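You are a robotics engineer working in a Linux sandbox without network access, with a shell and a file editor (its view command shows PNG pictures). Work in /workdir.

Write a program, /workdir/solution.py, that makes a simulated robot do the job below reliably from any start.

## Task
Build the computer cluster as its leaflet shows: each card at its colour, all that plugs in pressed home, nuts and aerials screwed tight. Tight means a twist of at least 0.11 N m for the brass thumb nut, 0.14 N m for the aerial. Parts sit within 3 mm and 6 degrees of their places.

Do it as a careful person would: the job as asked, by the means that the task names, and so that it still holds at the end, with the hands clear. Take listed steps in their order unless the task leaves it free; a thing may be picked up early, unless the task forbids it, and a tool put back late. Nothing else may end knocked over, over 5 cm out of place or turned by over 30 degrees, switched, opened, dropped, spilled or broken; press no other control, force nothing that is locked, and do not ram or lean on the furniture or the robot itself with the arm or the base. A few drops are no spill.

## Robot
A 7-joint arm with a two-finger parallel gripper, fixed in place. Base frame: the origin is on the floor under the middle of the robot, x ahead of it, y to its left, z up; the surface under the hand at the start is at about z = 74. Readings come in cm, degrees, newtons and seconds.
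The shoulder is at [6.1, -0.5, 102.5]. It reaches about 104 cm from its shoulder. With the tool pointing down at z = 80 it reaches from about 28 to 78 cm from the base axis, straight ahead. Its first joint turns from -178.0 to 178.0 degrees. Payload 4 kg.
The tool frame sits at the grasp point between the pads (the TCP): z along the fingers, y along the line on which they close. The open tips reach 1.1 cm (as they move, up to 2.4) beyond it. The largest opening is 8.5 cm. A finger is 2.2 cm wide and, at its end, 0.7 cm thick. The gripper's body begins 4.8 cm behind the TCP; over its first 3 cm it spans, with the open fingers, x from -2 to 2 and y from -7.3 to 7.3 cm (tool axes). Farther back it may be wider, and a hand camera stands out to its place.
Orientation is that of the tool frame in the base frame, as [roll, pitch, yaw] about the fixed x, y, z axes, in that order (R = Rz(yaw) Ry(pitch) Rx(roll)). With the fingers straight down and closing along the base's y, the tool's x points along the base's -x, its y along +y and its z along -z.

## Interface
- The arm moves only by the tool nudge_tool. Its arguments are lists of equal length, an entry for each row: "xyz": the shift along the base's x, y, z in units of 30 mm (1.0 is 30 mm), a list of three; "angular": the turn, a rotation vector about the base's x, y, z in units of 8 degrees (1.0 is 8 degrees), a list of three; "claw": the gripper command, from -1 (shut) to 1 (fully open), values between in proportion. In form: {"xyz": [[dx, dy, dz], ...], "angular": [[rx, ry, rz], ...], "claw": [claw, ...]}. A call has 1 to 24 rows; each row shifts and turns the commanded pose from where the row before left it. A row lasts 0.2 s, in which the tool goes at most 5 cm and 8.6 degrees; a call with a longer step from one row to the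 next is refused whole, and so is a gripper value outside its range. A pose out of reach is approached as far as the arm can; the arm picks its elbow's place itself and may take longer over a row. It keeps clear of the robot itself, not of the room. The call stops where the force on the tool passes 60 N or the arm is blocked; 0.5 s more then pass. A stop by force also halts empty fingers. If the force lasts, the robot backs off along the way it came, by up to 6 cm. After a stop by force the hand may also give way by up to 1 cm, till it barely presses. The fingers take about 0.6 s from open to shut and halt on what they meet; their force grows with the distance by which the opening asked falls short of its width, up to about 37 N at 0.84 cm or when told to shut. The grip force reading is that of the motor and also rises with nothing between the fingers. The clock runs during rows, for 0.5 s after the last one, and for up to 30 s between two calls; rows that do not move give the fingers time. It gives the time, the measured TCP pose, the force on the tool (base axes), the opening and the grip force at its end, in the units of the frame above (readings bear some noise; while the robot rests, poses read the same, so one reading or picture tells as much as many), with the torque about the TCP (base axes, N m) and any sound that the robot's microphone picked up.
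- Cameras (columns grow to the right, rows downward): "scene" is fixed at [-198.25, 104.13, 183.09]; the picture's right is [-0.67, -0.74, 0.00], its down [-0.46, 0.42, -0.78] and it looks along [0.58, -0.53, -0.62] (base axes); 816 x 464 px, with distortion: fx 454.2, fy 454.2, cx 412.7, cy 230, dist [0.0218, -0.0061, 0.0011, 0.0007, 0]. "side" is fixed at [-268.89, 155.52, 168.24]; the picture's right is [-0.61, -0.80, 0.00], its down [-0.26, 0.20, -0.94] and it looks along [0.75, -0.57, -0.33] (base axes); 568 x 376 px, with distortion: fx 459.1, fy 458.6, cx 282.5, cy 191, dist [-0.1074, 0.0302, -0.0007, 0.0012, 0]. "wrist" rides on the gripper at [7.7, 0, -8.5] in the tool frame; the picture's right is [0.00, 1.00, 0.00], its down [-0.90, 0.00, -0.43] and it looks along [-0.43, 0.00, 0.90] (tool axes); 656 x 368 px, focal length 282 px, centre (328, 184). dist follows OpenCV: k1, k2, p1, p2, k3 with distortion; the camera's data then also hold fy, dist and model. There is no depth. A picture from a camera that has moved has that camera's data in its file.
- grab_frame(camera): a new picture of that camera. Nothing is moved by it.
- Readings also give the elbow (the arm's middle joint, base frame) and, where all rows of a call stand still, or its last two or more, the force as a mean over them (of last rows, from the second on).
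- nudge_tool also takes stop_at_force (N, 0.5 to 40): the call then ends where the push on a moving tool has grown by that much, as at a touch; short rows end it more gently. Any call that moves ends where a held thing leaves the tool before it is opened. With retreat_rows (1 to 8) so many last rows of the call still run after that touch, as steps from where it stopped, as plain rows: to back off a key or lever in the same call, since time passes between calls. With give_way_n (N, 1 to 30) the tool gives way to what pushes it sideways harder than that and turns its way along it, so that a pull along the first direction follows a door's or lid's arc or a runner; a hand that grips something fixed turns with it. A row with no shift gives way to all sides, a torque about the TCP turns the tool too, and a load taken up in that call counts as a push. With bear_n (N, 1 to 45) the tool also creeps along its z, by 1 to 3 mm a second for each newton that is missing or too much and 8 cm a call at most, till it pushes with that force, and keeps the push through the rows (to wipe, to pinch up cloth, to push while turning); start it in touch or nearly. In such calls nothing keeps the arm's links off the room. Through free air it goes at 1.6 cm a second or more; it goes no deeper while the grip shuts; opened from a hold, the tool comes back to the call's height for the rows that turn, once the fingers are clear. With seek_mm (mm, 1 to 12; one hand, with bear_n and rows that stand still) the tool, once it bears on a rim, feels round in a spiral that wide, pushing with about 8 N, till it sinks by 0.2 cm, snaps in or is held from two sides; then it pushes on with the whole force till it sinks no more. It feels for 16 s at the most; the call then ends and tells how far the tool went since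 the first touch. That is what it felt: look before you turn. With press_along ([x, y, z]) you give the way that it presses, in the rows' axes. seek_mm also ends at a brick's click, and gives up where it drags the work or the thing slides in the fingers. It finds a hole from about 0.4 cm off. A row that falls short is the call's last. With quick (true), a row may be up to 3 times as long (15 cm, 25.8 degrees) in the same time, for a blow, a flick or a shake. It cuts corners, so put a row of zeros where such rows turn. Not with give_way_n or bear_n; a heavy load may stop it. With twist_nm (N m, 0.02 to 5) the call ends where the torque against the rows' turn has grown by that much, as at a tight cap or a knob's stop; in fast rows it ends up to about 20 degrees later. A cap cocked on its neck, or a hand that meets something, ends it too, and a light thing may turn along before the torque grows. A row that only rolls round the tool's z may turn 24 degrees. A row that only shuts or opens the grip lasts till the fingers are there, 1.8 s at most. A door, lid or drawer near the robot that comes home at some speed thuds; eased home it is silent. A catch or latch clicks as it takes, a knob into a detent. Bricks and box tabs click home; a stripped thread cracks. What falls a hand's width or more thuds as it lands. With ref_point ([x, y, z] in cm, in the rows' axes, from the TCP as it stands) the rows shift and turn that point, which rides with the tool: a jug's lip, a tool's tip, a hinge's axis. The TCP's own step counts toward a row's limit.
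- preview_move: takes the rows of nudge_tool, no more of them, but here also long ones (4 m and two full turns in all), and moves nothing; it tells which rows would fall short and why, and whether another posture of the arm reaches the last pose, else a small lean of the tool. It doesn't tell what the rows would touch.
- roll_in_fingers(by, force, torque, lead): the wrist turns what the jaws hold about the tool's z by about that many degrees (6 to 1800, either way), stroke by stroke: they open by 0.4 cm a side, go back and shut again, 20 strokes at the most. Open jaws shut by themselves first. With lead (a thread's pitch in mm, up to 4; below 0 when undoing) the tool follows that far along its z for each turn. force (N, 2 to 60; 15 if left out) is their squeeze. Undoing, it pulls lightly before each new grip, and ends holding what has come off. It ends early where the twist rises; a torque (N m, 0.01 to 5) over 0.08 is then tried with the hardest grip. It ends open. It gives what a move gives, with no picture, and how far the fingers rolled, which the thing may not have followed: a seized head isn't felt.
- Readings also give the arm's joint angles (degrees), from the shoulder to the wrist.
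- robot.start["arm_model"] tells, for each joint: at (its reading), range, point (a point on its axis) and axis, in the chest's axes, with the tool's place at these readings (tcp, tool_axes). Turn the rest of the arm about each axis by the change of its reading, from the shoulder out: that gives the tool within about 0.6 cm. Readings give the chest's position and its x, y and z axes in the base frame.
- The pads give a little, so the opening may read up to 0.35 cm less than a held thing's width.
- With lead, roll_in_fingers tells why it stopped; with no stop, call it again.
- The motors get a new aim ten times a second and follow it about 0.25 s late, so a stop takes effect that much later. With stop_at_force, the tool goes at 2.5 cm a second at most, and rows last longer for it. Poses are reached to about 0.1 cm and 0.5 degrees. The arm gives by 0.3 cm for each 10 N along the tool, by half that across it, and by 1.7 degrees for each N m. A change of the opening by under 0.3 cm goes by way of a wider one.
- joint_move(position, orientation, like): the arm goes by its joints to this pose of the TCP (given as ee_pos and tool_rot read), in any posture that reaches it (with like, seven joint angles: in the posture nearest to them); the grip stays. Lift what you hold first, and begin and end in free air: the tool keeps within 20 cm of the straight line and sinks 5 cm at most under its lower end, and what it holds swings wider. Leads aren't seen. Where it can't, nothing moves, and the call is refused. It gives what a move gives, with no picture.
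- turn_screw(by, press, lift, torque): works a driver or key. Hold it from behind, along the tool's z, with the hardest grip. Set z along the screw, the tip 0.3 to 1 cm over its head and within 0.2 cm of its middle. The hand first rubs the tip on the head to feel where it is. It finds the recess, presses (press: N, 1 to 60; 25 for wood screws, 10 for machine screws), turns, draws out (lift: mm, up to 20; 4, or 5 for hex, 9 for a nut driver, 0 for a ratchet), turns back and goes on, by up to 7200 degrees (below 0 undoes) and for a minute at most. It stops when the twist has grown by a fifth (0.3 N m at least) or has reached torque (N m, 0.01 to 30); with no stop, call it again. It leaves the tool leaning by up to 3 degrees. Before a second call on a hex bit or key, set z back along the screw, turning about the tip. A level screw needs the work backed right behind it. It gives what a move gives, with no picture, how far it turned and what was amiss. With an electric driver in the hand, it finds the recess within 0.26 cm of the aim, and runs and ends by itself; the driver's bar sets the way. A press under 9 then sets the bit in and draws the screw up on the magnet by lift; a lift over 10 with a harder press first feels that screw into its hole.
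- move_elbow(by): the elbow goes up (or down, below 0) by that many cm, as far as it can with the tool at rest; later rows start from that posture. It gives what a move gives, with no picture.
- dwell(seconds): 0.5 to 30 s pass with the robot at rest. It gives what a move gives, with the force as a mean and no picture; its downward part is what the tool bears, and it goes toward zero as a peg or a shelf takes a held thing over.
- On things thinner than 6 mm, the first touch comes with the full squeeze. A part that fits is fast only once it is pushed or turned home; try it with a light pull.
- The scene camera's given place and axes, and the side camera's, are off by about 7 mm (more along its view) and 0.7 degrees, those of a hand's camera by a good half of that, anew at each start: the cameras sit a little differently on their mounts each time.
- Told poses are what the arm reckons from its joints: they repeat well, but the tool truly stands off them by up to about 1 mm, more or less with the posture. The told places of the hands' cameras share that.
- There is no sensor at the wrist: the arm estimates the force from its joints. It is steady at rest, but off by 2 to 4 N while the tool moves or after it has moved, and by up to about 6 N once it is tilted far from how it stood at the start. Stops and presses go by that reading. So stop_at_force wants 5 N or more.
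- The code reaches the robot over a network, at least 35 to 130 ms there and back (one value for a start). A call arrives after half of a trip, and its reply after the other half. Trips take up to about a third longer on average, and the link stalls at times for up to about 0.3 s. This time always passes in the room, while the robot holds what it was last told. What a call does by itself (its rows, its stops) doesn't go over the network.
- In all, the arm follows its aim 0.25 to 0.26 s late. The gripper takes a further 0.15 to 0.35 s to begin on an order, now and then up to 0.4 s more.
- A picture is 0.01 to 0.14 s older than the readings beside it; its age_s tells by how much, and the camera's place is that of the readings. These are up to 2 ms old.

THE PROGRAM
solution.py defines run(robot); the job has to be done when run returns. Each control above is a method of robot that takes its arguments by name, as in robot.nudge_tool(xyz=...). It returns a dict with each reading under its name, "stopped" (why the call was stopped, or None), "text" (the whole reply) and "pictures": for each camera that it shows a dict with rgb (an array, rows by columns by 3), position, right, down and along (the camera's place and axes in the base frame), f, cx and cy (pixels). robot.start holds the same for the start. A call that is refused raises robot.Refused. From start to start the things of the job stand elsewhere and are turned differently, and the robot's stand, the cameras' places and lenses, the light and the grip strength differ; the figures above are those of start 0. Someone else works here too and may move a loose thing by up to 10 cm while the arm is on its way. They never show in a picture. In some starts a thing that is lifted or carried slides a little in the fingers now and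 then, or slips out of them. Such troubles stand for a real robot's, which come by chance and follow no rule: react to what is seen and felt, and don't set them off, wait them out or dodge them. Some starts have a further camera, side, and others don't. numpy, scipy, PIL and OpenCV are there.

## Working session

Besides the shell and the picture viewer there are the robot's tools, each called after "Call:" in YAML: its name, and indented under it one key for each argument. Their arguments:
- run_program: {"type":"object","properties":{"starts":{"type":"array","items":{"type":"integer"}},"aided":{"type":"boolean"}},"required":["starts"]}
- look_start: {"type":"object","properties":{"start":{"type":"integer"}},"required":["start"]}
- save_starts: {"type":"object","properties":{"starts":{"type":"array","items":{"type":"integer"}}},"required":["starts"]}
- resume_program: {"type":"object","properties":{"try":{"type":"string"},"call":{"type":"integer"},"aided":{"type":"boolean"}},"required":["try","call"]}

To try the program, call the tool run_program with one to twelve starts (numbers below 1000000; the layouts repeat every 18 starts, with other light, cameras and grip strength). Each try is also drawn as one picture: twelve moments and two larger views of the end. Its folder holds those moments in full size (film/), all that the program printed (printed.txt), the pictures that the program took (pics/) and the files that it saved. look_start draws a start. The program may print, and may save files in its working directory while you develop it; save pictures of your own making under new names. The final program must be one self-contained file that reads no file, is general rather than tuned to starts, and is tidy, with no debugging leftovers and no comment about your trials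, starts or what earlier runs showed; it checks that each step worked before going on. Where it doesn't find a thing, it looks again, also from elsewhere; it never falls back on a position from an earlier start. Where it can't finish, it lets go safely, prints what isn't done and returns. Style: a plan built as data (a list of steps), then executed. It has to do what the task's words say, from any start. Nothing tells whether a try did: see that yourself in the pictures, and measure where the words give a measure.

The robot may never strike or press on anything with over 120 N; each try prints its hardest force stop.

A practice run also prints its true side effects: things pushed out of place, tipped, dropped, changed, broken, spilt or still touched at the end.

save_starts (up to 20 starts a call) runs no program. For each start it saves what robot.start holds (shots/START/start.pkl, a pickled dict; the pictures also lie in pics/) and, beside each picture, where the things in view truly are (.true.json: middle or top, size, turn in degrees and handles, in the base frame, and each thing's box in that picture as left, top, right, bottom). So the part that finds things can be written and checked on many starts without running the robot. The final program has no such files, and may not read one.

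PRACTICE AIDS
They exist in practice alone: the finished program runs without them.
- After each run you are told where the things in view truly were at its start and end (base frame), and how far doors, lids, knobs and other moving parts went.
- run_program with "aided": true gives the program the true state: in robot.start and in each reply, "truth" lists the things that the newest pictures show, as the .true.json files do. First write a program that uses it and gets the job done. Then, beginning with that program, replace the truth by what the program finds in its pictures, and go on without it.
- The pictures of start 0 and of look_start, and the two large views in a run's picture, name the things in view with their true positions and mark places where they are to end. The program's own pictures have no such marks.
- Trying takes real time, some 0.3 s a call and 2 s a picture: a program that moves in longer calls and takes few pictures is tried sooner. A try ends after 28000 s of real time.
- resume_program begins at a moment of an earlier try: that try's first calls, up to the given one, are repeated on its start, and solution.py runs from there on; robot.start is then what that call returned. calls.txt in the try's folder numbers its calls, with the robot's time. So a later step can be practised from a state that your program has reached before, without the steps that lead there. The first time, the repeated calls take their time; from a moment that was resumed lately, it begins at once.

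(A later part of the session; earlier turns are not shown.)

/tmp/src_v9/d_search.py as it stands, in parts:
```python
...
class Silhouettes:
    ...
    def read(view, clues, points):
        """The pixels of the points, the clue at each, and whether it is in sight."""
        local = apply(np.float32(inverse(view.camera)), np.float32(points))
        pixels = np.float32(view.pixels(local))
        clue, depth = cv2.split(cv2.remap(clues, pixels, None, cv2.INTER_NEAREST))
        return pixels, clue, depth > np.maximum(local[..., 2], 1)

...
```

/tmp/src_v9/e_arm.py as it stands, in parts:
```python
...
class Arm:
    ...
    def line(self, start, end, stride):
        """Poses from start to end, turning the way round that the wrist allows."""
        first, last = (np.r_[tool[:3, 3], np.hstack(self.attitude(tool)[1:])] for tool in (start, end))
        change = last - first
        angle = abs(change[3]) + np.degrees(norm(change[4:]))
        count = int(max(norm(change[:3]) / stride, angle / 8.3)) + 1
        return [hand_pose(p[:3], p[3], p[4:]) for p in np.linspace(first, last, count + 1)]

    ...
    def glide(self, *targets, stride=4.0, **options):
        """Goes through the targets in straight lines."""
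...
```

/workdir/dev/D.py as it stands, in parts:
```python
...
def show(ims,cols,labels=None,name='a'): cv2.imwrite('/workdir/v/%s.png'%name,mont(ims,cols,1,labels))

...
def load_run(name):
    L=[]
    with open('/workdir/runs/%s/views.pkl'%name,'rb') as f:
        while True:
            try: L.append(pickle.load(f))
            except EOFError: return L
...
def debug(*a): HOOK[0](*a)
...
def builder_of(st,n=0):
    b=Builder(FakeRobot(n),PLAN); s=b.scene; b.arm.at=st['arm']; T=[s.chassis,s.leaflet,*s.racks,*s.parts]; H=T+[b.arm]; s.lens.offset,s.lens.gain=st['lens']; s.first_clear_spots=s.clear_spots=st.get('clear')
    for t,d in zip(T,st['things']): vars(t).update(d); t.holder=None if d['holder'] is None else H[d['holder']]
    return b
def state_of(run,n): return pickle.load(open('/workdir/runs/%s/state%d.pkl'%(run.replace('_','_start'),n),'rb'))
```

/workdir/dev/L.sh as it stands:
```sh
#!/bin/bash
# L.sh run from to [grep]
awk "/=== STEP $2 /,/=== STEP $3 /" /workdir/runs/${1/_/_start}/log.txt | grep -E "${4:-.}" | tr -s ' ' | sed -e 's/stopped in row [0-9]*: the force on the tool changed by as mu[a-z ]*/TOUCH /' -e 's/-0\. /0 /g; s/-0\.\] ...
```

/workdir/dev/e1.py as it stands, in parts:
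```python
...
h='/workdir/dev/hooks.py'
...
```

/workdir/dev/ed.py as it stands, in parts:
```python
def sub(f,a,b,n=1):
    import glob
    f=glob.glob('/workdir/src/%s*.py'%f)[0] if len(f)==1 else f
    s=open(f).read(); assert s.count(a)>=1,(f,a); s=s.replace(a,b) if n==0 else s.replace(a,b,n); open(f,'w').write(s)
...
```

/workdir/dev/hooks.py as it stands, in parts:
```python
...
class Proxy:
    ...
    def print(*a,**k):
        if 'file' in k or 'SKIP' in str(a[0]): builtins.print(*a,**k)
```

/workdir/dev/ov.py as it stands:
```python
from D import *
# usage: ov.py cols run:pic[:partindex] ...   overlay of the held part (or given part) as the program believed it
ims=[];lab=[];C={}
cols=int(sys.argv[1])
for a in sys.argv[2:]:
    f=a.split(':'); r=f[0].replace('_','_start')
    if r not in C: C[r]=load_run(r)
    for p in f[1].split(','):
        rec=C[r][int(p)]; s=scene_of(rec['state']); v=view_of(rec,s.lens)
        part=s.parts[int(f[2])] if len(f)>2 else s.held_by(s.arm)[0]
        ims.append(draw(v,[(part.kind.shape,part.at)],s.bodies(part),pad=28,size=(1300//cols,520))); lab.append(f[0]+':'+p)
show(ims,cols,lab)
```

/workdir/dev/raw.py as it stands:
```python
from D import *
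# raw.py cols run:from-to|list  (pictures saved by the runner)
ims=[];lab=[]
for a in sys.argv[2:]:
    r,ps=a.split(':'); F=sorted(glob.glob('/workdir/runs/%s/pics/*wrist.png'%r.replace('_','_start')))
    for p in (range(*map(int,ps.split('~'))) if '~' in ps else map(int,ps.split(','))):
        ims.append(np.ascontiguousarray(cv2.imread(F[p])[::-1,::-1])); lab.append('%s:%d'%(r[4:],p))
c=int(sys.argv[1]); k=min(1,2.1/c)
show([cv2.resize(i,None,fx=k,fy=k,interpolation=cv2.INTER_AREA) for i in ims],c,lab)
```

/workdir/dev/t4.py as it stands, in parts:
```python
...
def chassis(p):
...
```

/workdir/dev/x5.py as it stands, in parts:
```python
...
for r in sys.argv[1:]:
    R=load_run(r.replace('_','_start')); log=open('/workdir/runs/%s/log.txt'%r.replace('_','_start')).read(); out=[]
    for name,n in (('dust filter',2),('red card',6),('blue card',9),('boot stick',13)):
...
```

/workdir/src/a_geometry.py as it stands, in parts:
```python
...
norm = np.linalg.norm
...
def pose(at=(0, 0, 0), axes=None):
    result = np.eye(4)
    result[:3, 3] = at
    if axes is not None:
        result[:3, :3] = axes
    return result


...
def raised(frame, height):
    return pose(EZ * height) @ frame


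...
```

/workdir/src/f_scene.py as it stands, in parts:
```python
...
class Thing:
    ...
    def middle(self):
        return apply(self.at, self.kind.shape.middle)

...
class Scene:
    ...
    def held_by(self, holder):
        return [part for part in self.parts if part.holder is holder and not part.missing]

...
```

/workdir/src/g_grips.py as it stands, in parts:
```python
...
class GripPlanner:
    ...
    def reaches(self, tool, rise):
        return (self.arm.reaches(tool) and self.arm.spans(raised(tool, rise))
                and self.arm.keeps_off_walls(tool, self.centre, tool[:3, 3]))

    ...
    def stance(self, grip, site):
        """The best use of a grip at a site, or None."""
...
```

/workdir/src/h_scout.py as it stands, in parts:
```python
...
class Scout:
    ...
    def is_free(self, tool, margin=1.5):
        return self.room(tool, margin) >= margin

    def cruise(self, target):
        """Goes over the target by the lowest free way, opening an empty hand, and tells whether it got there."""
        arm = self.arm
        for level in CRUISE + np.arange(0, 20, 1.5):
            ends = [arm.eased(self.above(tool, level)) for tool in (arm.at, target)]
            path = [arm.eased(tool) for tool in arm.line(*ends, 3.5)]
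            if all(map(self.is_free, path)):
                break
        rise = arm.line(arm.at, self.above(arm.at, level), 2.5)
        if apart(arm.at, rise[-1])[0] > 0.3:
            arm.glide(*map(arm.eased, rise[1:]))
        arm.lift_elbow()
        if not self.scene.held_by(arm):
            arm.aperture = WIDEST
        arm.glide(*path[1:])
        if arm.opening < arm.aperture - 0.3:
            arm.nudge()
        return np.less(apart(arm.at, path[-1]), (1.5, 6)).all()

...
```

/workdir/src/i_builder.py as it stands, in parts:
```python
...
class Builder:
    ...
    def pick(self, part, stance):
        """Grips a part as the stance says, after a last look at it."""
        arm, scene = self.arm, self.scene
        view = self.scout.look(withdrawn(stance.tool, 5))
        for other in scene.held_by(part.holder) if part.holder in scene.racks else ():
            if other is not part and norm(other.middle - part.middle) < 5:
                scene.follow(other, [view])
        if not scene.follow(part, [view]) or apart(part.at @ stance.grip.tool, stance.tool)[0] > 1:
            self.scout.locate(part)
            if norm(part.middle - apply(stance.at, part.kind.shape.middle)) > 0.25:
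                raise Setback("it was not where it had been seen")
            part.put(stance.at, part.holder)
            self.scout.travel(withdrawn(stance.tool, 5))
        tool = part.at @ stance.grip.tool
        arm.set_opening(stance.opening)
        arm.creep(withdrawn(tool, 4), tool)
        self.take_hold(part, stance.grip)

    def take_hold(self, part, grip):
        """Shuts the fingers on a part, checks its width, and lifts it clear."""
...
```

View /workdir/v/a.png

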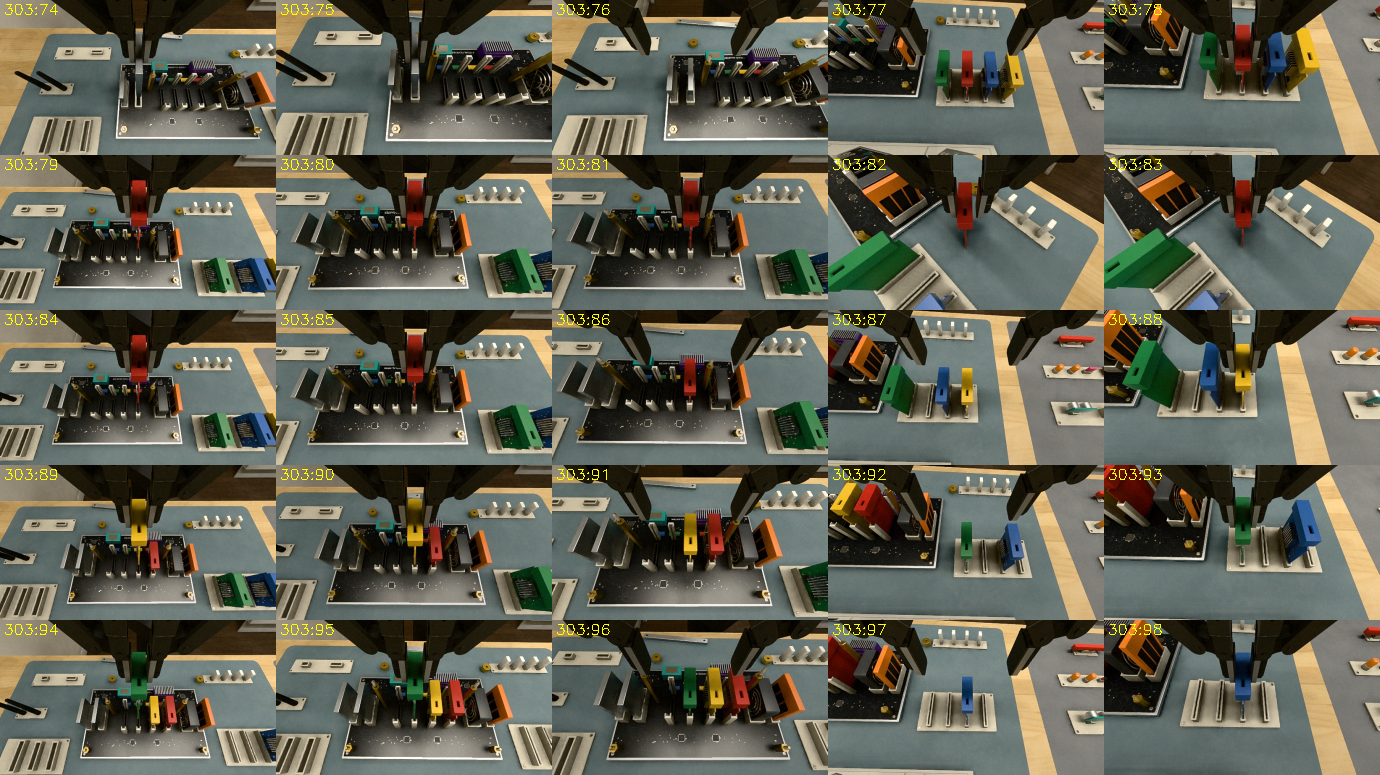

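```bash
cd /workdir/dev; python raw.py 3 023_303:102~108; awk '/grab_frame/{n++} n>=101&&n<=104' ../runs/023_start303/calls.txt | tr '\n' ';'
```

```text
378 738.2 s grab_frame;379 740.6 s nudge_tool;380 740.7 s grab_frame;381 743.6 s nudge_tool;382 743.7 s grab_frame;383 749.8 s nudge_tool;384 749.9 s grab_frame;385 751.3 s nudge_tool;386 756.0 s nudge_tool;387 756.8 s nudge_tool;388 758.2 s nudge_tool;
```

View /workdir/v/a.png

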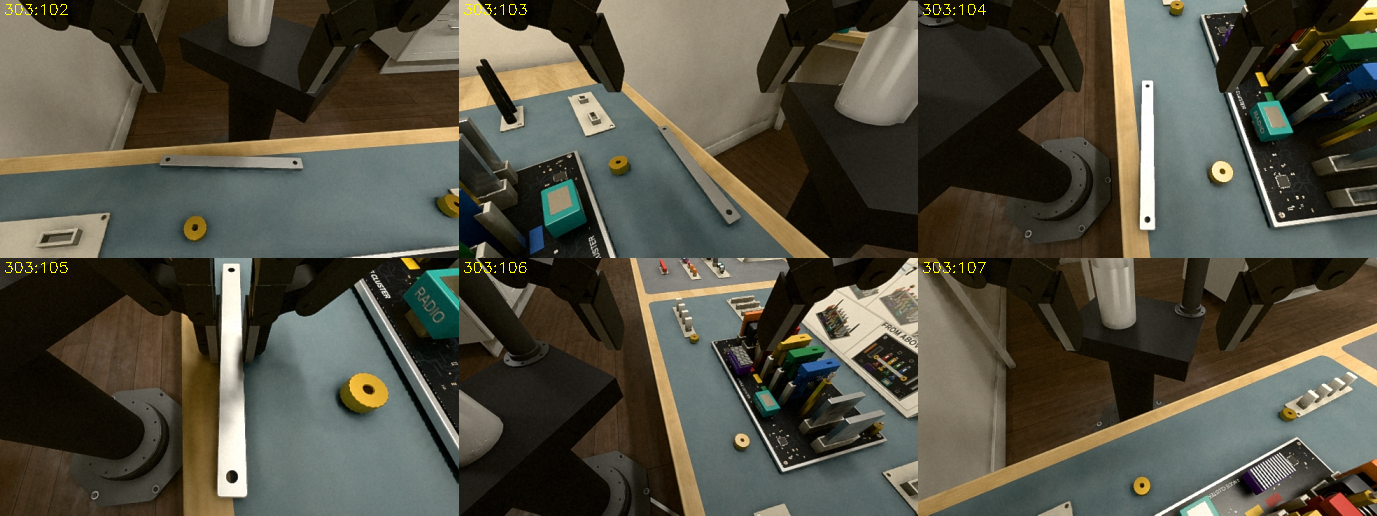

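```bash
cd /workdir/dev; cat > e22.py <<'E'
from ed import *
sub('h',"""    def cruise(self, target):""","""    def leave_brink(self, part):
        \"\"\"Takes a part that was picked up near the table's edge inward, before it is lifted high.\"\"\"
        arm, (spots, room) = self.arm, self.scene.clear_spots
        shifts = spots - part.middle[:2]
        shift = shifts[np.argmax(np.minimum(room, 8.5) - 0.6 * norm(shifts, axis=1))]
        path = list(itertools.takewhile(lambda tool: arm.reaches(tool) and self.is_free(tool, 1),
                                        arm.line(arm.at, pose([*shift, 0]) @ arm.at, 1)))
        debug("brink", part, shift, len(path))
        if len(path) > 2:
            arm.glide(path[-1], stride=2)

    def cruise(self, target):""")
sub('i',"""        self.take_hold(part, stance.grip)
""","""        self.take_hold(part, stance.grip)
        self.scout.leave_brink(part)
""")
E
grep -q leave_brink ../src/h_scout.py || python e22.py
cat > x7.py <<'E'
from D import *
import re
for r in sys.argv[1:]:
    R=load_run(r.replace('_','_start')); log=open('/workdir/runs/%s/log.txt'%r.replace('_','_start')).read(); out=[]
    for m in re.finditer(r' p(\d+) c\d+ gripped ',log):
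        rec=R[int(m.group(1))+1]; st=rec['state']; st['clear']=state_of(r,0)['clear']; b=builder_of(st,int(r[4:])); h=b.scene.held_by(b.arm)
        if not h: continue
        part=h[0]; b.arm.opening=rec['w']; b.arm.at=raised(b.arm.at,3); a0=b.arm.at; p=part.middle-b.scene.chassis.middle
        def g(t,**k): d=(t-a0)[:3,3]; out.append('%s@(%.0f,%.0f)>(%.0f,%.0f)'%(part.kind.name.split()[-1 if 'module' not in part.kind.name else 0],p@U,p@V,d@U,d@V))
        b.arm.glide=g; n=len(out); b.scout.leave_brink(part)
        if n==len(out) and p@V<-15: out.append('NO %s@(%.0f,%.0f)'%(part.kind.name,p@U,p@V))
    print(r,int(r[4:])%18,*out,flush=True)
E
python x7.py 019_118 019_119 019_120 019_121 019_122 019_123 019_124 019_125 019_126 019_127 022_128 022_129 022_130 022_131 022_132 022_133 022_134 021_207
```

```text
019_118 10 NO locking bar@(-24,-20) nut@(-9,-18)>(-0,1)
019_119 11 radio@(22,-22)>(1,7) nut@(-10,-16)>(0,1)
019_120 12 bar@(16,-18)>(0,3)
019_121 13 bar@(-0,-16)>(0,1) nut@(12,-19)>(-1,3) nut@(-17,-19)>(0,4)
019_122 14 bar@(1,-18)>(0,2) NO thumb nut@(18,-16)
019_123 15 NO power module@(40,-16) radio@(24,-21)>(1,6) bar@(5,-20)>(-1,4)
019_124 16 NO power module@(43,-16) radio@(12,-20)>(-0,4) bar@(1,-17)>(1,2) nut@(24,-19)>(-0,4)
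019_125 17 power@(2,-16)>(-0,1) fan@(2,-16)>(-0,1) NO locking bar@(-21,-19) nut@(-6,-20)>(0,5) nut@(12,-20)>(-0,5)
019_126 0 NO fan@(5,-17) bar@(-32,-10)>(-1,3) NO thumb nut@(-4,-18) nut@(12,-21)>(-0,2) stick@(-33,-16)>(-3,9) stick@(-21,-16)>(6,-2)
019_127 1 power@(6,-17)>(0,2) card@(12,-16)>(0,1) bar@(-4,-16)>(-0,1) nut@(22,-19)>(0,5)
022_128 2 power@(23,-17)>(-0,2) NO fan@(3,-16) nut@(-14,-19)>(0,3) nut@(-7,-18)>(-0,4)
022_129 3 power@(23,-19)>(0,4) NO locking bar@(-20,-18) nut@(11,-17)>(-0,2)
022_130 4 radio@(19,-16)>(0,2) fan@(31,-19)>(0,4) bar@(-11,-19)>(-0,3)
022_131 5 fan@(-12,-16)>(0,1) NO locking bar@(5,-15) nut@(17,-16)>(-0,2) nut@(-6,-21)>(-0,6)
022_132 6 radio@(28,-21)>(0,4) NO fan@(41,-17) NO locking bar@(2,-17) NO thumb nut@(-13,-18) nut@(14,-20)>(-0,3)
022_133 7 bar@(-8,-20)>(-0,4) NO thumb nut@(10,-16) NO thumb nut@(10,-16)
022_134 8 power@(21,-18)>(-0,3) radio@(38,-18)>(-0,3) nut@(12,-21)>(-1,4)
021_207 9 bar@(4,-17)>(-0,2) nut@(20,-19)>(-0,4)
```

```bash
cd /workdir; sed -i 's/np.minimum(room, 8.5) - 0.6/np.minimum(room, 10.5) - 0.6/' src/h_scout.py; cat dev/tally.py; rm -rf runs/019_*/pics runs/021_*/pics runs/022_*/pics; SKIP=6 DROP=0.5 python build.py; cd dev; cat > ends.py <<'E'
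from D import *
# ends.py batch : the last wrist pictures of each try
ims=[];lab=[]
for d in sorted(glob.glob('/workdir/runs/%s_start*'%sys.argv[1])):
    im=cv2.imread(d+'/film.png')[620:980,640:1280]; F=sorted(glob.glob(d+'/pics/*wrist.png'))
    ims.append(cv2.resize(np.ascontiguousarray(cv2.imread(F[-1])[::-1,::-1]),None,fx=.68,fy=.68,interpolation=cv2.INTER_AREA)); lab.append(d[-3:])
show(ims,3,lab)
E
python ends.py 023; ls ../runs/023_start300/film
```

```text
import sys,glob,re,collections
tot=collections.Counter(); bad=collections.Counter()
for f in sorted(glob.glob('/workdir/runs/%s_start*/log.txt'%sys.argv[1])):
    for blk in open(f).read().split('=== STEP ')[1:]:
        n=int(blk.split()[0]); name=blk.split(' real')[0].split(' ',1)[1].split()[-1]
        sb=[re.sub(r'.*SETBACK \S+( module| card| bar| nut| stick| filter)? ','',l)[:22] for l in blk.splitlines() if 'SETBACK' in l]
        dropped=any('DROPPED' in s or 'left' in s or 'leav' in s for s in sb) or 'held thing' in blk
        tot[name]+=dropped
        if 'SKIPPED' in blk or len(sb)>1+dropped or (len(sys.argv)>2 and sb):
            bad[name]+='SKIPPED' in blk; print(f.split('/')[3][4:],n,name,'SKIP' if 'SKIPPED' in blk else 'ok  ',' | '.join('%s x%d'%kv if kv[1]>1 else kv[0] for kv in collections.Counter(sb).items()))
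print(sum(tot.values()),dict(tot)); print(sum(bad.values()),dict(bad))
2372 lines
00_0s.png
01_50s.png
02_105s.png
03_160s.png
04_203s.png
05_287s.png
06_354s.png
07_496s.png
08_645s.png
09_944s.png
10_1118s.png
11_1313s.png
```

View /workdir/v/a.png

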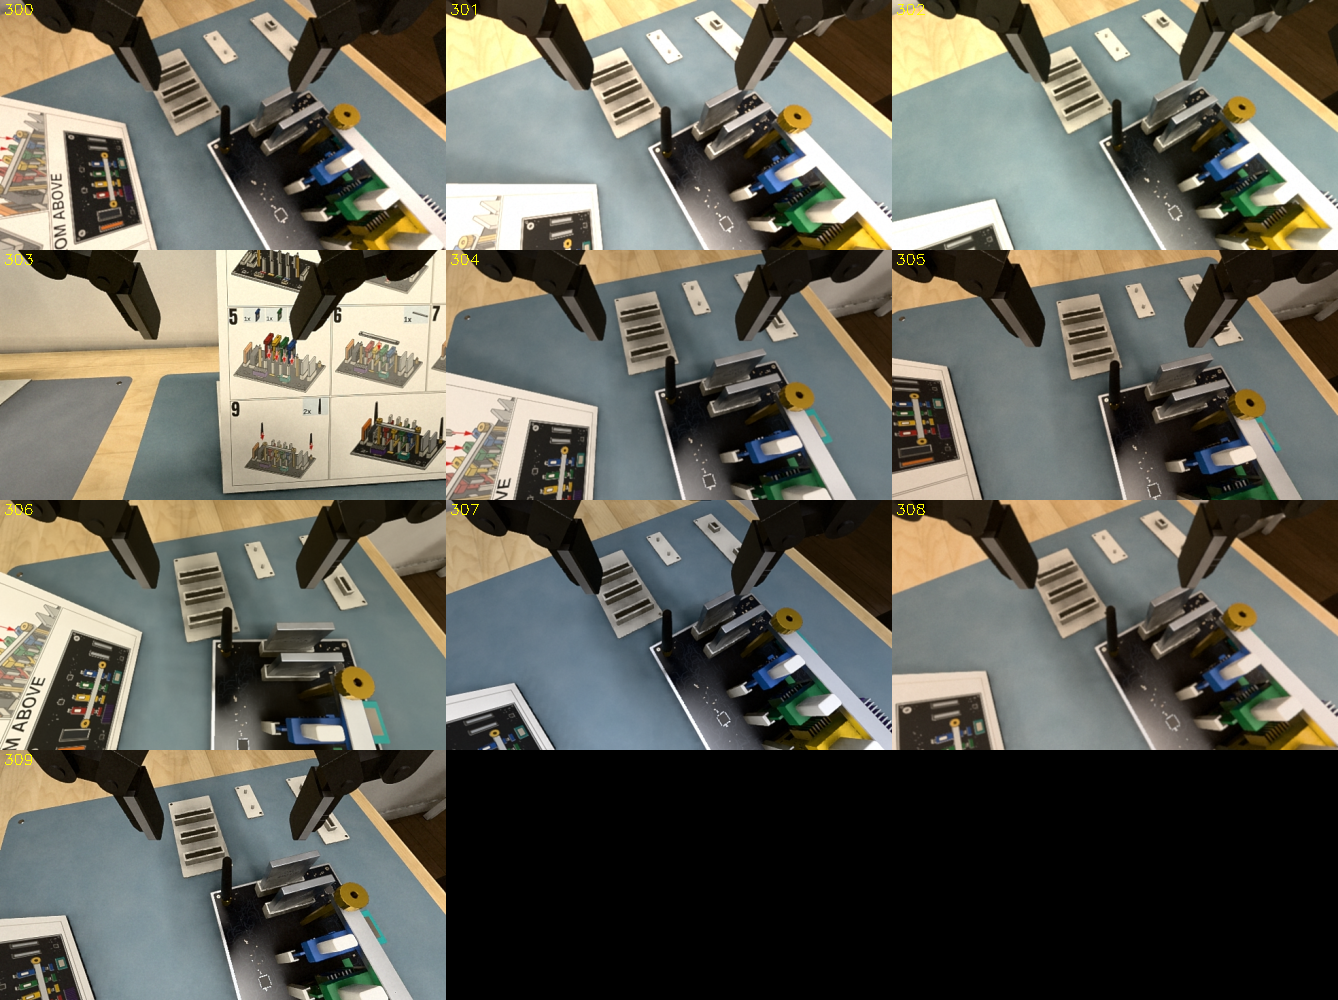

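Call:
run_program:
  starts: [135,136,137,138,139,140,141,142]
  aided: true

```text
start 135: the program ran to its end; ended at 2726 s after 1360 calls; force stops 0; side effects: none; picture: runs/024_start135/film.png
truly, at the start (base frame, cm): cluster chassis middle [34.6, 40.3, 79.6], turned -45.0 degrees; dust filter middle [61.4, 25.6, 77.9], turned -45.0 degrees; cluster fan middle [73.5, 34.3, 77.0], turned -22.0 degrees; locking bar middle [25.0, 25.7, 74.4], turned 133.0 degrees; red computer card middle [21.9, 62.2, 78.6], turned -45.0 degrees; boot stick middle [3.1, 53.5, 76.2], turned -45.0 degrees; yellow computer card middle [16.8, 67.3, 78.6], turned -45.0 degrees; boot stick middle [5.5, 51.1, 76.2], turned -45.0 degrees; green computer card middle [24.5, 59.7, 78.6], turned -45.0 degrees; boot stick middle [7.9, 48.6, 76.2], turned -45.0 degrees; blue computer card middle [19.4, 64.8, 78.6], turned -45.0 degrees; boot stick middle [10.3, 46.2, 76.2], turned -45.0 degrees; storage drive middle [55.7, 31.3, 78.3], turned -45.0 degrees; storage drive middle [58.5, 28.4, 78.3], turned -45.0 degrees; power module middle [45.3, 21.9, 75.7], turned 161.0 degrees; radio module middle [51.0, 14.8, 75.3], turned 69.0 degrees
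truly, at the end (base frame, cm): cluster chassis middle [34.6, 40.1, 79.6], turned -46.0 degrees; dust filter middle [25.3, 49.7, 78.6], turned -46.0 degrees; cluster fan middle [27.5, 47.4, 78.1], turned 134.0 degrees; locking bar middle [33.6, 39.2, 84.0], turned -46.0 degrees; red computer card middle [31.3, 43.5, 79.4], turned -46.0 degrees; yellow computer card middle [33.5, 41.2, 79.4], turned -46.0 degrees; boot stick middle [36.7, 40.0, 84.6], turned -45.0 degrees; green computer card middle [35.8, 38.9, 79.4], turned -46.0 degrees; boot stick middle [38.9, 37.7, 84.6], turned -46.0 degrees; blue computer card middle [38.0, 36.6, 79.4], turned -46.0 degrees; storage drive middle [43.9, 30.4, 79.0], turned -46.0 degrees; storage drive middle [41.8, 32.6, 79.0], turned -46.0 degrees; power module middle [42.6, 55.4, 75.7], turned 136.0 degrees; radio module middle [33.3, 31.5, 76.5], turned -45.0 degrees; brass thumb nut middle [39.0, 33.5, 85.5], turned -176.0 degrees; aerial middle [30.7, 54.7, 81.7], turned 119.0 degrees
SKIPPED the power module could not be put in

start 136: the program ran to its end; ended at 1393 s after 703 calls; force stops 0; side effects: none; picture: runs/024_start136/film.png
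truly, at the start (base frame, cm): cluster chassis middle [42.0, 51.5, 79.6], turned -46.0 degrees; dust filter middle [68.4, 32.7, 77.9], turned -45.0 degrees; cluster fan middle [74.3, 21.8, 77.0], turned 125.0 degrees; locking bar middle [10.0, 51.9, 74.4], turned 113.0 degrees; red computer card middle [29.0, 69.3, 78.6], turned -45.0 degrees; boot stick middle [10.2, 60.5, 76.2], turned -45.0 degrees; yellow computer card middle [23.9, 74.4, 78.6], turned -45.0 degrees; boot stick middle [12.6, 58.1, 76.2], turned -45.0 degrees; green computer card middle [31.6, 66.7, 78.6], turned -45.0 degrees; boot stick middle [15.0, 55.7, 76.2], turned -45.0 degrees; blue computer card middle [26.5, 71.8, 78.6], turned -45.0 degrees; boot stick middle [17.4, 53.3, 76.2], turned -45.0 degrees; storage drive middle [62.8, 38.3, 78.3], turned -45.0 degrees; storage drive middle [65.6, 35.5, 78.3], turned -45.0 degrees; power module middle [43.1, 29.7, 75.7], turned -100.0 degrees; radio module middle [60.8, 8.7, 75.3], turned 81.0 degrees
truly, at the end (base frame, cm): cluster chassis middle [41.7, 49.2, 79.6], turned -41.0 degrees; dust filter middle [31.5, 58.0, 78.6], turned -41.0 degrees; cluster fan middle [33.9, 55.9, 78.1], turned 139.0 degrees; locking bar middle [40.7, 48.2, 84.0], turned 139.0 degrees; red computer card middle [38.1, 52.3, 79.4], turned -41.0 degrees; boot stick middle [39.0, 53.4, 84.6], turned -41.0 degrees; yellow computer card middle [40.5, 50.2, 79.4], turned -41.0 degrees; boot stick middle [41.4, 51.3, 84.6], turned -41.0 degrees; green computer card middle [43.0, 48.1, 79.4], turned -41.0 degrees; boot stick middle [43.9, 49.2, 84.6], turned -41.0 degrees; blue computer card middle [45.4, 46.0, 79.4], turned -41.0 degrees; boot stick middle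 [46.3, 47.1, 84.6], turned -41.0 degrees; storage drive middle [49.5, 42.4, 79.0], turned -41.0 degrees; storage drive middle [51.8, 40.4, 79.0], turned -41.0 degrees; power module middle [33.2, 47.4, 76.9], turned -41.0 degrees; radio module middle [41.1, 40.5, 76.5], turned -41.0 degrees

start 137: the program ran to its end; ended at 3171 s after 1502 calls; force stops 0; side effects: none; picture: runs/024_start137/film.png
truly, at the start (base frame, cm): cluster chassis middle [34.6, 40.3, 79.6], turned -45.0 degrees; dust filter middle [61.4, 25.6, 77.9], turned -45.0 degrees; cluster fan middle [41.2, 54.2, 77.0], turned -87.0 degrees; locking bar middle [6.0, 61.8, 74.4], turned 115.0 degrees; red computer card middle [21.9, 62.2, 78.6], turned -45.0 degrees; boot stick middle [3.1, 53.5, 76.2], turned -45.0 degrees; yellow computer card middle [16.8, 67.3, 78.6], turned -45.0 degrees; boot stick middle [5.5, 51.1, 76.2], turned -45.0 degrees; green computer card middle [24.5, 59.7, 78.6], turned -45.0 degrees; boot stick middle [7.9, 48.6, 76.2], turned -45.0 degrees; blue computer card middle [19.4, 64.8, 78.6], turned -45.0 degrees; boot stick middle [10.3, 46.2, 76.2], turned -45.0 degrees; storage drive middle [55.7, 31.3, 78.3], turned -45.0 degrees; storage drive middle [58.5, 28.4, 78.3], turned -45.0 degrees; power module middle [49.0, 46.4, 75.7], turned -67.0 degrees; radio module middle [34.7, 8.7, 75.3], turned -111.0 degrees
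truly, at the end (base frame, cm): cluster chassis middle [34.7, 40.3, 79.6], turned -45.0 degrees; dust filter middle [25.3, 49.8, 78.6], turned -45.0 degrees; cluster fan middle [27.5, 47.5, 78.1], turned 135.0 degrees; locking bar middle [33.8, 39.4, 84.0], turned 135.0 degrees; red computer card middle [31.4, 43.7, 79.4], turned -45.0 degrees; yellow computer card middle [33.6, 41.4, 79.4], turned -45.0 degrees; boot stick middle [36.8, 40.3, 84.6], turned -45.0 degrees; green computer card middle [35.9, 39.2, 79.4], turned -45.0 degrees; blue computer card middle [38.2, 36.9, 79.4], turned -45.0 degrees; storage drive middle [44.2, 30.8, 79.0], turned -45.0 degrees; storage drive middle [42.1, 33.0, 79.0], turned -45.0 degrees; power module middle [26.2, 39.1, 76.9], turned 135.0 degrees; radio module middle [33.5, 31.8, 76.5], turned 135.0 degrees; aerial middle [30.5, 54.9, 81.7], turned 69.0 degrees; brass thumb nut middle [39.2, 33.8, 85.5], turned 75.0 degrees; aerial middle [49.3, 36.2, 81.7], turned 103.0 degrees
SKIPPED the boot stick could not be put in

start 138: the program ran to its end; ended at 2686 s after 1353 calls; force stops 0; side effects: cl fan on the floor; picture: runs/024_start138/film.png
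truly, at the start (base frame, cm): cluster chassis middle [41.7, 33.2, 79.6], turned -45.0 degrees; dust filter middle [68.4, 18.5, 77.9], turned -45.0 degrees; cluster fan middle [32.0, 22.9, 77.0], turned 141.0 degrees; locking bar middle [39.9, 9.0, 74.4], turned 137.0 degrees; red computer card middle [29.0, 55.1, 78.6], turned -45.0 degrees; boot stick middle [10.2, 46.4, 76.2], turned -45.0 degrees; yellow computer card middle [23.9, 60.2, 78.6], turned -45.0 degrees; boot stick middle [12.6, 44.0, 76.2], turned -45.0 degrees; green computer card middle [31.6, 52.6, 78.6], turned -45.0 degrees; boot stick middle [15.0, 41.6, 76.2], turned -45.0 degrees; blue computer card middle [26.5, 57.7, 78.6], turned -45.0 degrees; boot stick middle [17.4, 39.2, 76.2], turned -45.0 degrees; storage drive middle [62.8, 24.2, 78.3], turned -45.0 degrees; storage drive middle [65.6, 21.4, 78.3], turned -45.0 degrees; power module middle [57.6, 36.7, 75.7], turned 176.0 degrees; radio module middle [62.8, 1.7, 75.3], turned 121.0 degrees
truly, at the end (base frame, cm): cluster chassis middle [41.6, 33.2, 79.6], turned -45.0 degrees; dust filter middle [32.2, 42.7, 78.6], turned 135.0 degrees; cluster fan middle [74.3, 50.2, 1.0], turned -24.0 degrees; locking bar middle [40.7, 32.2, 84.0], turned 135.0 degrees; red computer card middle [38.3, 36.5, 79.4], turned -45.0 degrees; boot stick middle [46.0, 30.9, 84.6], turned 135.0 degrees; yellow computer card middle [40.6, 34.3, 79.4], turned -45.0 degrees; boot stick middle [43.8, 33.1, 84.6], turned -45.0 degrees; green computer card middle [42.8, 32.1, 79.4], turned -45.0 degrees; boot stick middle [41.6, 35.3, 84.6], turned 138.0 degrees; blue computer card middle [45.1, 29.8, 79.4], turned -45.0 degrees; boot stick middle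 [39.3, 37.5, 84.6], turned -46.0 degrees; storage drive middle [49.0, 25.9, 79.0], turned -45.0 degrees; storage drive middle [51.2, 23.8, 79.0], turned -45.0 degrees; power module middle [33.1, 32.0, 76.9], turned -45.0 degrees; radio module middle [40.5, 24.6, 76.5], turned -44.0 degrees
SKIPPED the fan could not be put in

start 139: the program ran to its end; ended at 2313 s after 1077 calls; force stops 0; side effects: none; picture: runs/024_start139/film.png
truly, at the start (base frame, cm): cluster chassis middle [48.8, 40.3, 79.6], turned -45.0 degrees; dust filter middle [75.5, 25.6, 77.9], turned -45.0 degrees; cluster fan middle [54.3, 53.3, 77.0], turned 23.0 degrees; locking bar middle [37.5, 29.0, 74.4], turned -45.0 degrees; red computer card middle [36.1, 62.2, 78.6], turned -45.0 degrees; boot stick middle [17.3, 53.5, 76.2], turned -45.0 degrees; yellow computer card middle [31.0, 67.3, 78.6], turned -45.0 degrees; boot stick middle [19.7, 51.1, 76.2], turned -45.0 degrees; green computer card middle [38.6, 59.7, 78.6], turned -45.0 degrees; boot stick middle [22.1, 48.6, 76.2], turned -45.0 degrees; blue computer card middle [33.5, 64.8, 78.6], turned -45.0 degrees; boot stick middle [24.5, 46.2, 76.2], turned -45.0 degrees; storage drive middle [69.9, 31.3, 78.3], turned -45.0 degrees; storage drive middle [72.7, 28.4, 78.3], turned -45.0 degrees; power module middle [69.2, 8.2, 75.7], turned -102.0 degrees; radio module middle [40.6, 30.1, 75.3], turned -45.0 degrees
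truly, at the end (base frame, cm): cluster chassis middle [48.8, 40.3, 79.6], turned -45.0 degrees; dust filter middle [39.4, 49.8, 78.6], turned 135.0 degrees; cluster fan middle [41.6, 47.6, 78.1], turned 135.0 degrees; locking bar middle [47.8, 39.4, 84.0], turned -45.0 degrees; red computer card middle [45.5, 43.7, 79.4], turned -45.0 degrees; boot stick middle [46.5, 44.7, 84.6], turned -45.0 degrees; yellow computer card middle [47.7, 41.4, 79.4], turned -45.0 degrees; boot stick middle [53.2, 38.0, 84.6], turned -45.0 degrees; green computer card middle [50.0, 39.2, 79.4], turned -45.0 degrees; boot stick middle [51.0, 40.3, 84.6], turned -45.0 degrees; blue computer card middle [52.3, 36.9, 79.4], turned -45.0 degrees; boot stick middle [48.7, 42.5, 84.6], turned 135.0 degrees; storage drive middle [58.3, 30.8, 79.0], turned -45.0 degrees; storage drive middle [56.2, 33.0, 79.0], turned 135.0 degrees; power module middle [40.2, 39.1, 76.9], turned -45.0 degrees; radio module middle [47.6, 31.8, 76.5], turned -46.0 degrees

start 140: the program ran to its end; ended at 2409 s after 1135 calls; force stops 0; side effects: none; picture: runs/024_start140/film.png
truly, at the start (base frame, cm): cluster chassis middle [41.7, 33.2, 79.6], turned -45.0 degrees; dust filter middle [68.4, 18.5, 77.9], turned -45.0 degrees; cluster fan middle [60.7, 3.3, 77.0], turned -152.0 degrees; locking bar middle [30.2, 20.0, 74.4], turned -41.0 degrees; red computer card middle [29.0, 55.1, 78.6], turned -45.0 degrees; yellow computer card middle [23.9, 60.2, 78.6], turned -45.0 degrees; green computer card middle [31.6, 52.6, 78.6], turned -45.0 degrees; blue computer card middle [26.5, 57.7, 78.6], turned -45.0 degrees; storage drive middle [62.8, 24.2, 78.3], turned -45.0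 degrees; storage drive middle [65.6, 21.4, 78.3], turned -45.0 degrees; power module middle [74.6, 5.1, 75.7], turned 128.0 degrees; radio module middle [61.1, 34.7, 75.3], turned 166.0 degrees; aerial middle [60.8, 11.3, 78.9], turned -45.0 degrees; brass thumb nut middle [43.2, 8.9, 74.7], turned 126.0 degrees; aerial middle [63.6, 8.5, 78.9], turned -45.0 degrees
truly, at the end (base frame, cm): cluster chassis middle [41.7, 33.2, 79.6], turned -45.0 degrees; dust filter middle [32.2, 42.7, 78.6], turned -45.0 degrees; cluster fan middle [19.6, 4.0, 5.6], turned 61.0 degrees; locking bar middle [40.6, 32.2, 84.0], turned -45.0 degrees; red computer card middle [38.4, 36.6, 79.4], turned -45.0 degrees; boot stick middle [43.9, 33.1, 84.6], turned -45.0 degrees; yellow computer card middle [40.6, 34.3, 79.4], turned -45.0 degrees; boot stick middle [46.2, 30.8, 84.6], turned -45.0 degrees; green computer card middle [42.9, 32.0, 79.4], turned -45.0 degrees; blue computer card middle [45.2, 29.8, 79.4], turned -45.0 degrees; boot stick middle [41.6, 35.4, 84.6], turned -45.0 degrees; storage drive middle [49.0, 25.8, 79.0], turned -45.0 degrees; storage drive middle [51.1, 23.7, 79.0], turned -45.0 degrees; power module middle [33.2, 32.1, 76.9], turned 135.0 degrees; radio module middle [40.5, 24.7, 76.5], turned -46.0 degrees; aerial middle [37.6, 47.8, 81.7], turned -172.0 degrees
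SKIPPED the fan could not be put in
SKIPPED the thumb nut could not be put in

start 141: the program ran to its end; ended at 3048 s after 1440 calls; force stops 0; side effects: none; picture: runs/024_start141/film.png
truly, at the start (base frame, cm): cluster chassis middle [45.3, 36.8, 79.6], turned -45.0 degrees; dust filter middle [72.0, 22.1, 77.9], turned -45.0 degrees; cluster fan middle [77.9, 6.0, 77.0], turned -47.0 degrees; locking bar middle [34.9, 18.8, 74.4], turned -52.0 degrees; red computer card middle [32.5, 58.7, 78.6], turned -45.0 degrees; yellow computer card middle [27.5, 63.8, 78.6], turned -45.0 degrees; green computer card middle [35.1, 56.1, 78.6], turned -45.0 degrees; blue computer card middle [30.0, 61.2, 78.6], turned -45.0 degrees; storage drive middle [66.3, 27.7, 78.3], turned -45.0 degrees; storage drive middle [69.2, 24.9, 78.3], turned -45.0 degrees; power module middle [62.4, -3.2, 75.7], turned -142.0 degrees; radio module middle [47.4, 4.8, 75.3], turned 11.0 degrees; brass thumb nut middle [24.0, 40.2, 74.6], turned 57.0 degrees; aerial middle [64.3, 14.8, 78.9], turned -45.0 degrees; brass thumb nut middle [43.0, 21.0, 74.6], turned 74.0 degrees; aerial middle [67.2, 12.0, 78.9], turned -45.0 degrees
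truly, at the end (base frame, cm): cluster chassis middle [45.3, 36.8, 79.6], turned -45.0 degrees; dust filter middle [35.9, 46.3, 78.6], turned -45.0 degrees; cluster fan middle [38.1, 44.0, 78.1], turned 135.0 degrees; locking bar middle [44.3, 35.8, 84.0], turned -45.0 degrees; red computer card middle [42.0, 40.2, 79.4], turned -45.0 degrees; boot stick middle [47.5, 36.6, 84.6], turned -45.0 degrees; yellow computer card middle [32.5, 58.5, 76.9], turned -45.0 degrees; boot stick middle [49.7, 34.5, 84.6], turned -45.0 degrees; green computer card middle [46.5, 35.6, 79.4], turned -45.0 degrees; blue computer card middle [48.7, 33.4, 79.4], turned -45.0 degrees; storage drive middle [54.7, 27.3, 79.0], turned -45.0 degrees; storage drive middle [52.6, 29.4, 79.0], turned -45.0 degrees; power module middle [36.7, 35.6, 76.9], turned -45.0 degrees; radio module middle [44.1, 28.2, 76.5], turned -45.0 degrees; brass thumb nut middle [49.8, 30.3, 85.5], turned 85.0 degrees; aerial middle [41.2, 51.4, 81.7], turned 73.0 degrees
SKIPPED the yellow card could not be put in

start 142: the program ran to its end; ended at 2517 s after 1176 calls; force stops 0; side effects: none; picture: runs/024_start142/film.png
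truly, at the start (base frame, cm): cluster chassis middle [45.3, 43.8, 79.6], turned -45.0 degrees; dust filter middle [72.0, 29.1, 77.9], turned -45.0 degrees; cluster fan middle [58.2, 50.3, 77.0], turned 45.0 degrees; locking bar middle [33.8, 31.5, 74.4], turned -24.0 degrees; red computer card middle [32.5, 65.7, 78.6], turned -45.0 degrees; yellow computer card middle [27.5, 70.8, 78.6], turned -45.0 degrees; boot stick middle [16.1, 54.6, 76.2], turned -45.0 degrees; green computer card middle [35.1, 63.2, 78.6], turned -45.0 degrees; blue computer card middle [30.0, 68.3, 78.6], turned -45.0 degrees; boot stick middle [20.9, 49.8, 76.2], turned -45.0 degrees; storage drive middle [66.3, 34.8, 78.3], turned -45.0 degrees; storage drive middle [69.2, 32.0, 78.3], turned -45.0 degrees; power module middle [64.5, 2.0, 75.7], turned -60.0 degrees; radio module middle [39.8, 21.3, 75.3], turned -145.0 degrees; aerial middle [64.3, 21.9, 78.9], turned -45.0 degrees; brass thumb nut middle [48.4, 13.3, 74.6], turned 86.0 degrees
truly, at the end (base frame, cm): cluster chassis middle [45.3, 43.8, 79.6], turned -45.0 degrees; dust filter middle [35.8, 53.4, 78.6], turned -45.0 degrees; cluster fan middle [38.1, 51.1, 78.1], turned -45.0 degrees; locking bar middle [44.3, 42.8, 84.0], turned 135.0 degrees; red computer card middle [41.9, 47.2, 79.4], turned -45.0 degrees; yellow computer card middle [44.2, 44.9, 79.4], turned -45.0 degrees; green computer card middle [46.5, 42.7, 79.4], turned -45.0 degrees; boot stick middle [49.8, 41.4, 84.6], turned -45.0 degrees; blue computer card middle [48.8, 40.4, 79.4], turned -45.0 degrees; boot stick middle [47.5, 43.7, 84.6], turned -45.0 degrees; storage drive middle [54.7, 34.3, 79.0], turned -46.0 degrees; storage drive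 middle [52.6, 36.5, 79.0], turned -45.0 degrees; power module middle [36.7, 42.6, 76.9], turned -46.0 degrees; radio module middle [44.0, 35.3, 76.5], turned 135.0 degrees; aerial middle [41.1, 58.4, 81.7], turned 105.0 degrees; brass thumb nut middle [49.8, 37.3, 85.5], turned -176.0 degrees
```

```bash
cd /workdir/dev; python tally.py 024; ./L.sh 024_135 0 1 "plan|SETBACK|inspect|ink|gripped|DROP|seek|spot power" | cut -c1-165 | head -50
```

```text
start135 0 module SKIP DROPPED | the power module was n x3 | it could not be turned x2
start137 9 card ok   DROPPED | it could not be turned x2
start137 14 stick ok   DROPPED | no grip was found for  x3
start137 16 stick SKIP no grip was found for  x4 | it was not where it ha | the arm did not get th
start138 3 fan SKIP DROPPED | the fan was not found x5
start139 2 filter ok   DROPPED | no grip was found for  x3 | the fingers did not cl
start140 3 fan SKIP DROPPED | the fingers did not cl x3 | the fan was not found x2
start140 12 nut SKIP DROPPED | no grip was found for  x5
start141 7 card SKIP DROPPED | the yellow card was no x5
start142 9 card ok   DROPPED | it could not be turned | stopped in row 5: the 
72 {'module': 10, 'filter': 4, 'fan': 6, 'drive': 8, 'card': 14, 'bar': 2, 'nut': 8, 'stick': 12, 'aerial': 8}
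6 {'module': 1, 'card': 1, 'stick': 1, 'fan': 2, 'filter': 0, 'nut': 1}
 91 p15 inspect power module .44 at [45.29 21.97 75.68] [0 0 1.] d [0 .01 0.] [0. 0 .2] ERR [-.01 .07 -.02] yaw1 tilt0/0 [.44 .44]
 91 p15 ink power module 388.73
 91 p15 plan power module cost 2.40 w2.5 grip [0. 0. 1.66] lean0 roll-47 open4.3 c0.03 | lean0 roll72 open3.0 c1.06 goal [26.1 39.15]
 106 p16 gripped power module 2.54 2.59
 108 p17 brink power module [.38 -.1] 2
 111 p17 DROPPED [39.18, 27.2, 89.52]
 111 p17 SETBACK power module DROPPED
 241 p47 SETBACK power module the power module was not found
 366 p77 SETBACK power module the power module was not found
 488 p107 SETBACK power module the power module was not found
 500 p109 inspect chassis .77 at [34.67 40.37 79.47] [0. 0 1.] d [0 -.01 -.02] [-.1 0. 0.] ERR [.07 .07 -.03] yaw0 tilt0/0 [.77 .77]
 527 p118 spot power module .39 at [50.34 13.66 75.67] [0. 0. -1.] d [0. 0. 0.] [0. 0. 0.] ERR [.04 .06 -.03] yaw1 tilt180/180
 552 p121 inspect power module .40 at [50.29 13.69 75.67] [0. 0. -1.] d [0. 0. 0] [0. 0. 0.] ERR [-.01 .09 -.03] yaw0 tilt180/180 [.4 .4]
 552 p121 ink power module 215.47
 552 p121 plan power module cost 7.41 w2.5 grip [1.09 0. 1.53] lean60 roll-124 open3.7 c4.45 | lean30 roll-76 open4.3 c0.81 [1. 0. 0.] [53.25 46.19]
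 587 p122 gripped power module 2.54 2.59
 588 p123 brink power module [.27 .08] 0
 616 p128 inspect power module .54 at [51.98 47.51 76.5] [1. 0. 0.] d [.01 .01 0.] [0 0. -.2] ERR [-.02 .21 -.1] yaw-78 tilt90/90 [.54]
 616 p128 ink power module 30.76
 616 p128 plan power module cost 4.49 w2.5 grip [.88 0. 1.66] lean45 roll-72 open4.3 c1.73 | lean45 roll-1 open4.3 c1.65 [0. 0. 1.] [52.07 47.37]
 638 p129 gripped power module 2.54 2.59
 640 p130 brink power module [.06 .07] 2
 666 p135 inspect power module .43 at [52.09 47.42 75.67] [0 0. -1.] d [0. .01 0] [0. 0. 0] ERR [-.01 .02 -.03] yaw0 tilt180/180 [.22 .43]
 666 p135 ink power module 198.97
 666 p135 plan power module cost 4.47 w2.5 grip [-.6 0 2.26] lean45 roll-1 open4.3 c1.65 | lean45 roll-72 open4.3 c1.72 [1. 0. 0.] [53.25 46.19]
 696 p136 gripped power module 2.54 2.59
 698 p137 brink power module [-.01 .01] 2
 725 p142 inspect power module .53 at [51.93 47.63 76.5] [1. 0. 0.] d [.01 .01 0.] [0 0. -.2] ERR [-.07 .23 -.1] yaw-52 tilt90/90 [.53]
 725 p142 ink power module 31.22
 725 p142 plan power module cost 4.49 w2.5 grip [.88 0. 1.66] lean45 roll-71 open4.3 c1.73 | lean45 roll-1 open4.3 c1.65 [0. 0. 1.] [52.07 47.37]
 746 p143 gripped power module 2.54 2.59
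 748 p144 brink power module [.29 -.31] 2
 774 p149 inspect power module .42 at [52.06 47.28 75.67] [0 0. -1.] d [0 0 0] [0. 0. 0.] [.24 .42]
 774 p149 ink power module 195.53
 774 p149 plan power module cost 4.48 w2.5 grip [-.6 0 2.26] lean45 roll-1 open4.3 c1.65 | lean45 roll-76 open4.3 c1.73 [1. 0. 0.] [48.45 50.19]
 803 p150 gripped power module 2.54 2.59
 805 p151 brink power module [-.11 .19] 2
 830 p156 inspect power module .53 at [47.17 51.53 76.51] [1. 0. 0.] d [0. 0 0.] [0 0. 0] ERR [-.03 .23 -.09] yaw-47 tilt90/90 [.53]
 830 p156 ink power module 23.40
 830 p156 plan power module cost 4.48 w2.5 grip [1.05 0 1.48] lean45 roll-76 open4.3 c1.73 | lean45 roll-9 open4.3 c1.65 [0. 0. 1.] [47.27 51.37]
 852 p157 gripped power module 2.54 2.59
 854 p158 brink power module [.17 -.13] 2
 871 p160 SETBACK power module it could not be turned upright
 881 p163 inspect power module .40 at [47.18 51.21 75.67] [0 0. -1.] d [-.01 -.01 0] [0. 0. 0.] [.21 .4]
 881 p163 ink power module 194.75
 881 p163 plan power module cost 4.48 w2.5 grip [-.6 0 2.26] lean45 roll-9 open4.3 c1.65 | lean45 roll-76 open4.3 c1.73 [1. 0. 0.] [48.45 50.19]
 910 p164 gripped power module 2.54 2.59
 912 p165 brink power module [.17 .12] 2
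 939 p170 inspect power module .54 at [47.28 51.52 76.5] [1. 0. 0.] d [0. 0 0.] [0 0. 0] ERR [-.02 .22 -.1] yaw-63 tilt90/90 [.54]
 939 p170 ink power module 38.09
```

```bash
cd /workdir/dev; ./L.sh 024_135 0 1 | awk '$1>=580 && $1<=670' | cut -c1-165; python ov.py 4 024_135:126,127,128,129:0
```

```text
 587 p122 gripped power module 2.54 2.59
 588 p123 brink power module [.27 .08] 0
 595 p124 imprint [.04 -.9 2.] .51 .51 .39
 595 p124 held power module .32 d [0. 0. 0.] [0. 0. 0.] ERR [.01 .06 .05] yaw27 tilt90/91
 601 p125 imprint [.04 -.9 2.] .55 .55 .39
 601 p125 held power module .19 d [0. 0. 0] [0. 0 0.] ERR [0. .13 .02] yaw-47 tilt90/91
 602 p125 before power module [-.03 -.06 1.68] ERR [.03 .11 -.01] yaw75 tilt89/90
 616 p128 inspect power module .54 at [51.98 47.51 76.5] [1. 0. 0.] d [.01 .01 0.] [0 0. -.2] ERR [-.02 .21 -.1] yaw-78 tilt90/90 [.54]
 616 p128 ink power module 30.76
 616 p128 plan power module cost 4.49 w2.5 grip [.88 0. 1.66] lean45 roll-72 open4.3 c1.73 | lean45 roll-1 open4.3 c1.65 [0. 0. 1.] [52.07 47.37]
 630 p129 follow power module .53 d [0. -.17 0.] [0. 0. 0.] ERR [-.02 .04 -.1] yaw-85 tilt90/90
 638 p129 gripped power module 2.54 2.59
 640 p130 brink power module [.06 .07] 2
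 646 p131 imprint [-.04 -.9 0.] .43 .43 -.83
 646 p131 held power module .11 d [0. 0. 0.] [0. 0. 0.] ERR [.05 .09 -.16] yaw-0 tilt0/180
 650 p132 imprint [0. .9 2.] .45 .45 -.43
 650 p132 held power module .12 d [0 0. 0.] [0. 0. 0] ERR [0 .05 -.13] yaw-0 tilt0/180
 651 p132 before power module [.01 .05 1.75] ERR [.06 .02 -.18] yaw0 tilt0/180
 666 p135 inspect power module .43 at [52.09 47.42 75.67] [0 0. -1.] d [0. .01 0] [0. 0. 0] ERR [-.01 .02 -.03] yaw0 tilt180/180 [.22 .43]
 666 p135 ink power module 198.97
 666 p135 plan power module cost 4.47 w2.5 grip [-.6 0 2.26] lean45 roll-1 open4.3 c1.65 | lean45 roll-72 open4.3 c1.72 [1. 0. 0.] [53.25 46.19]
```

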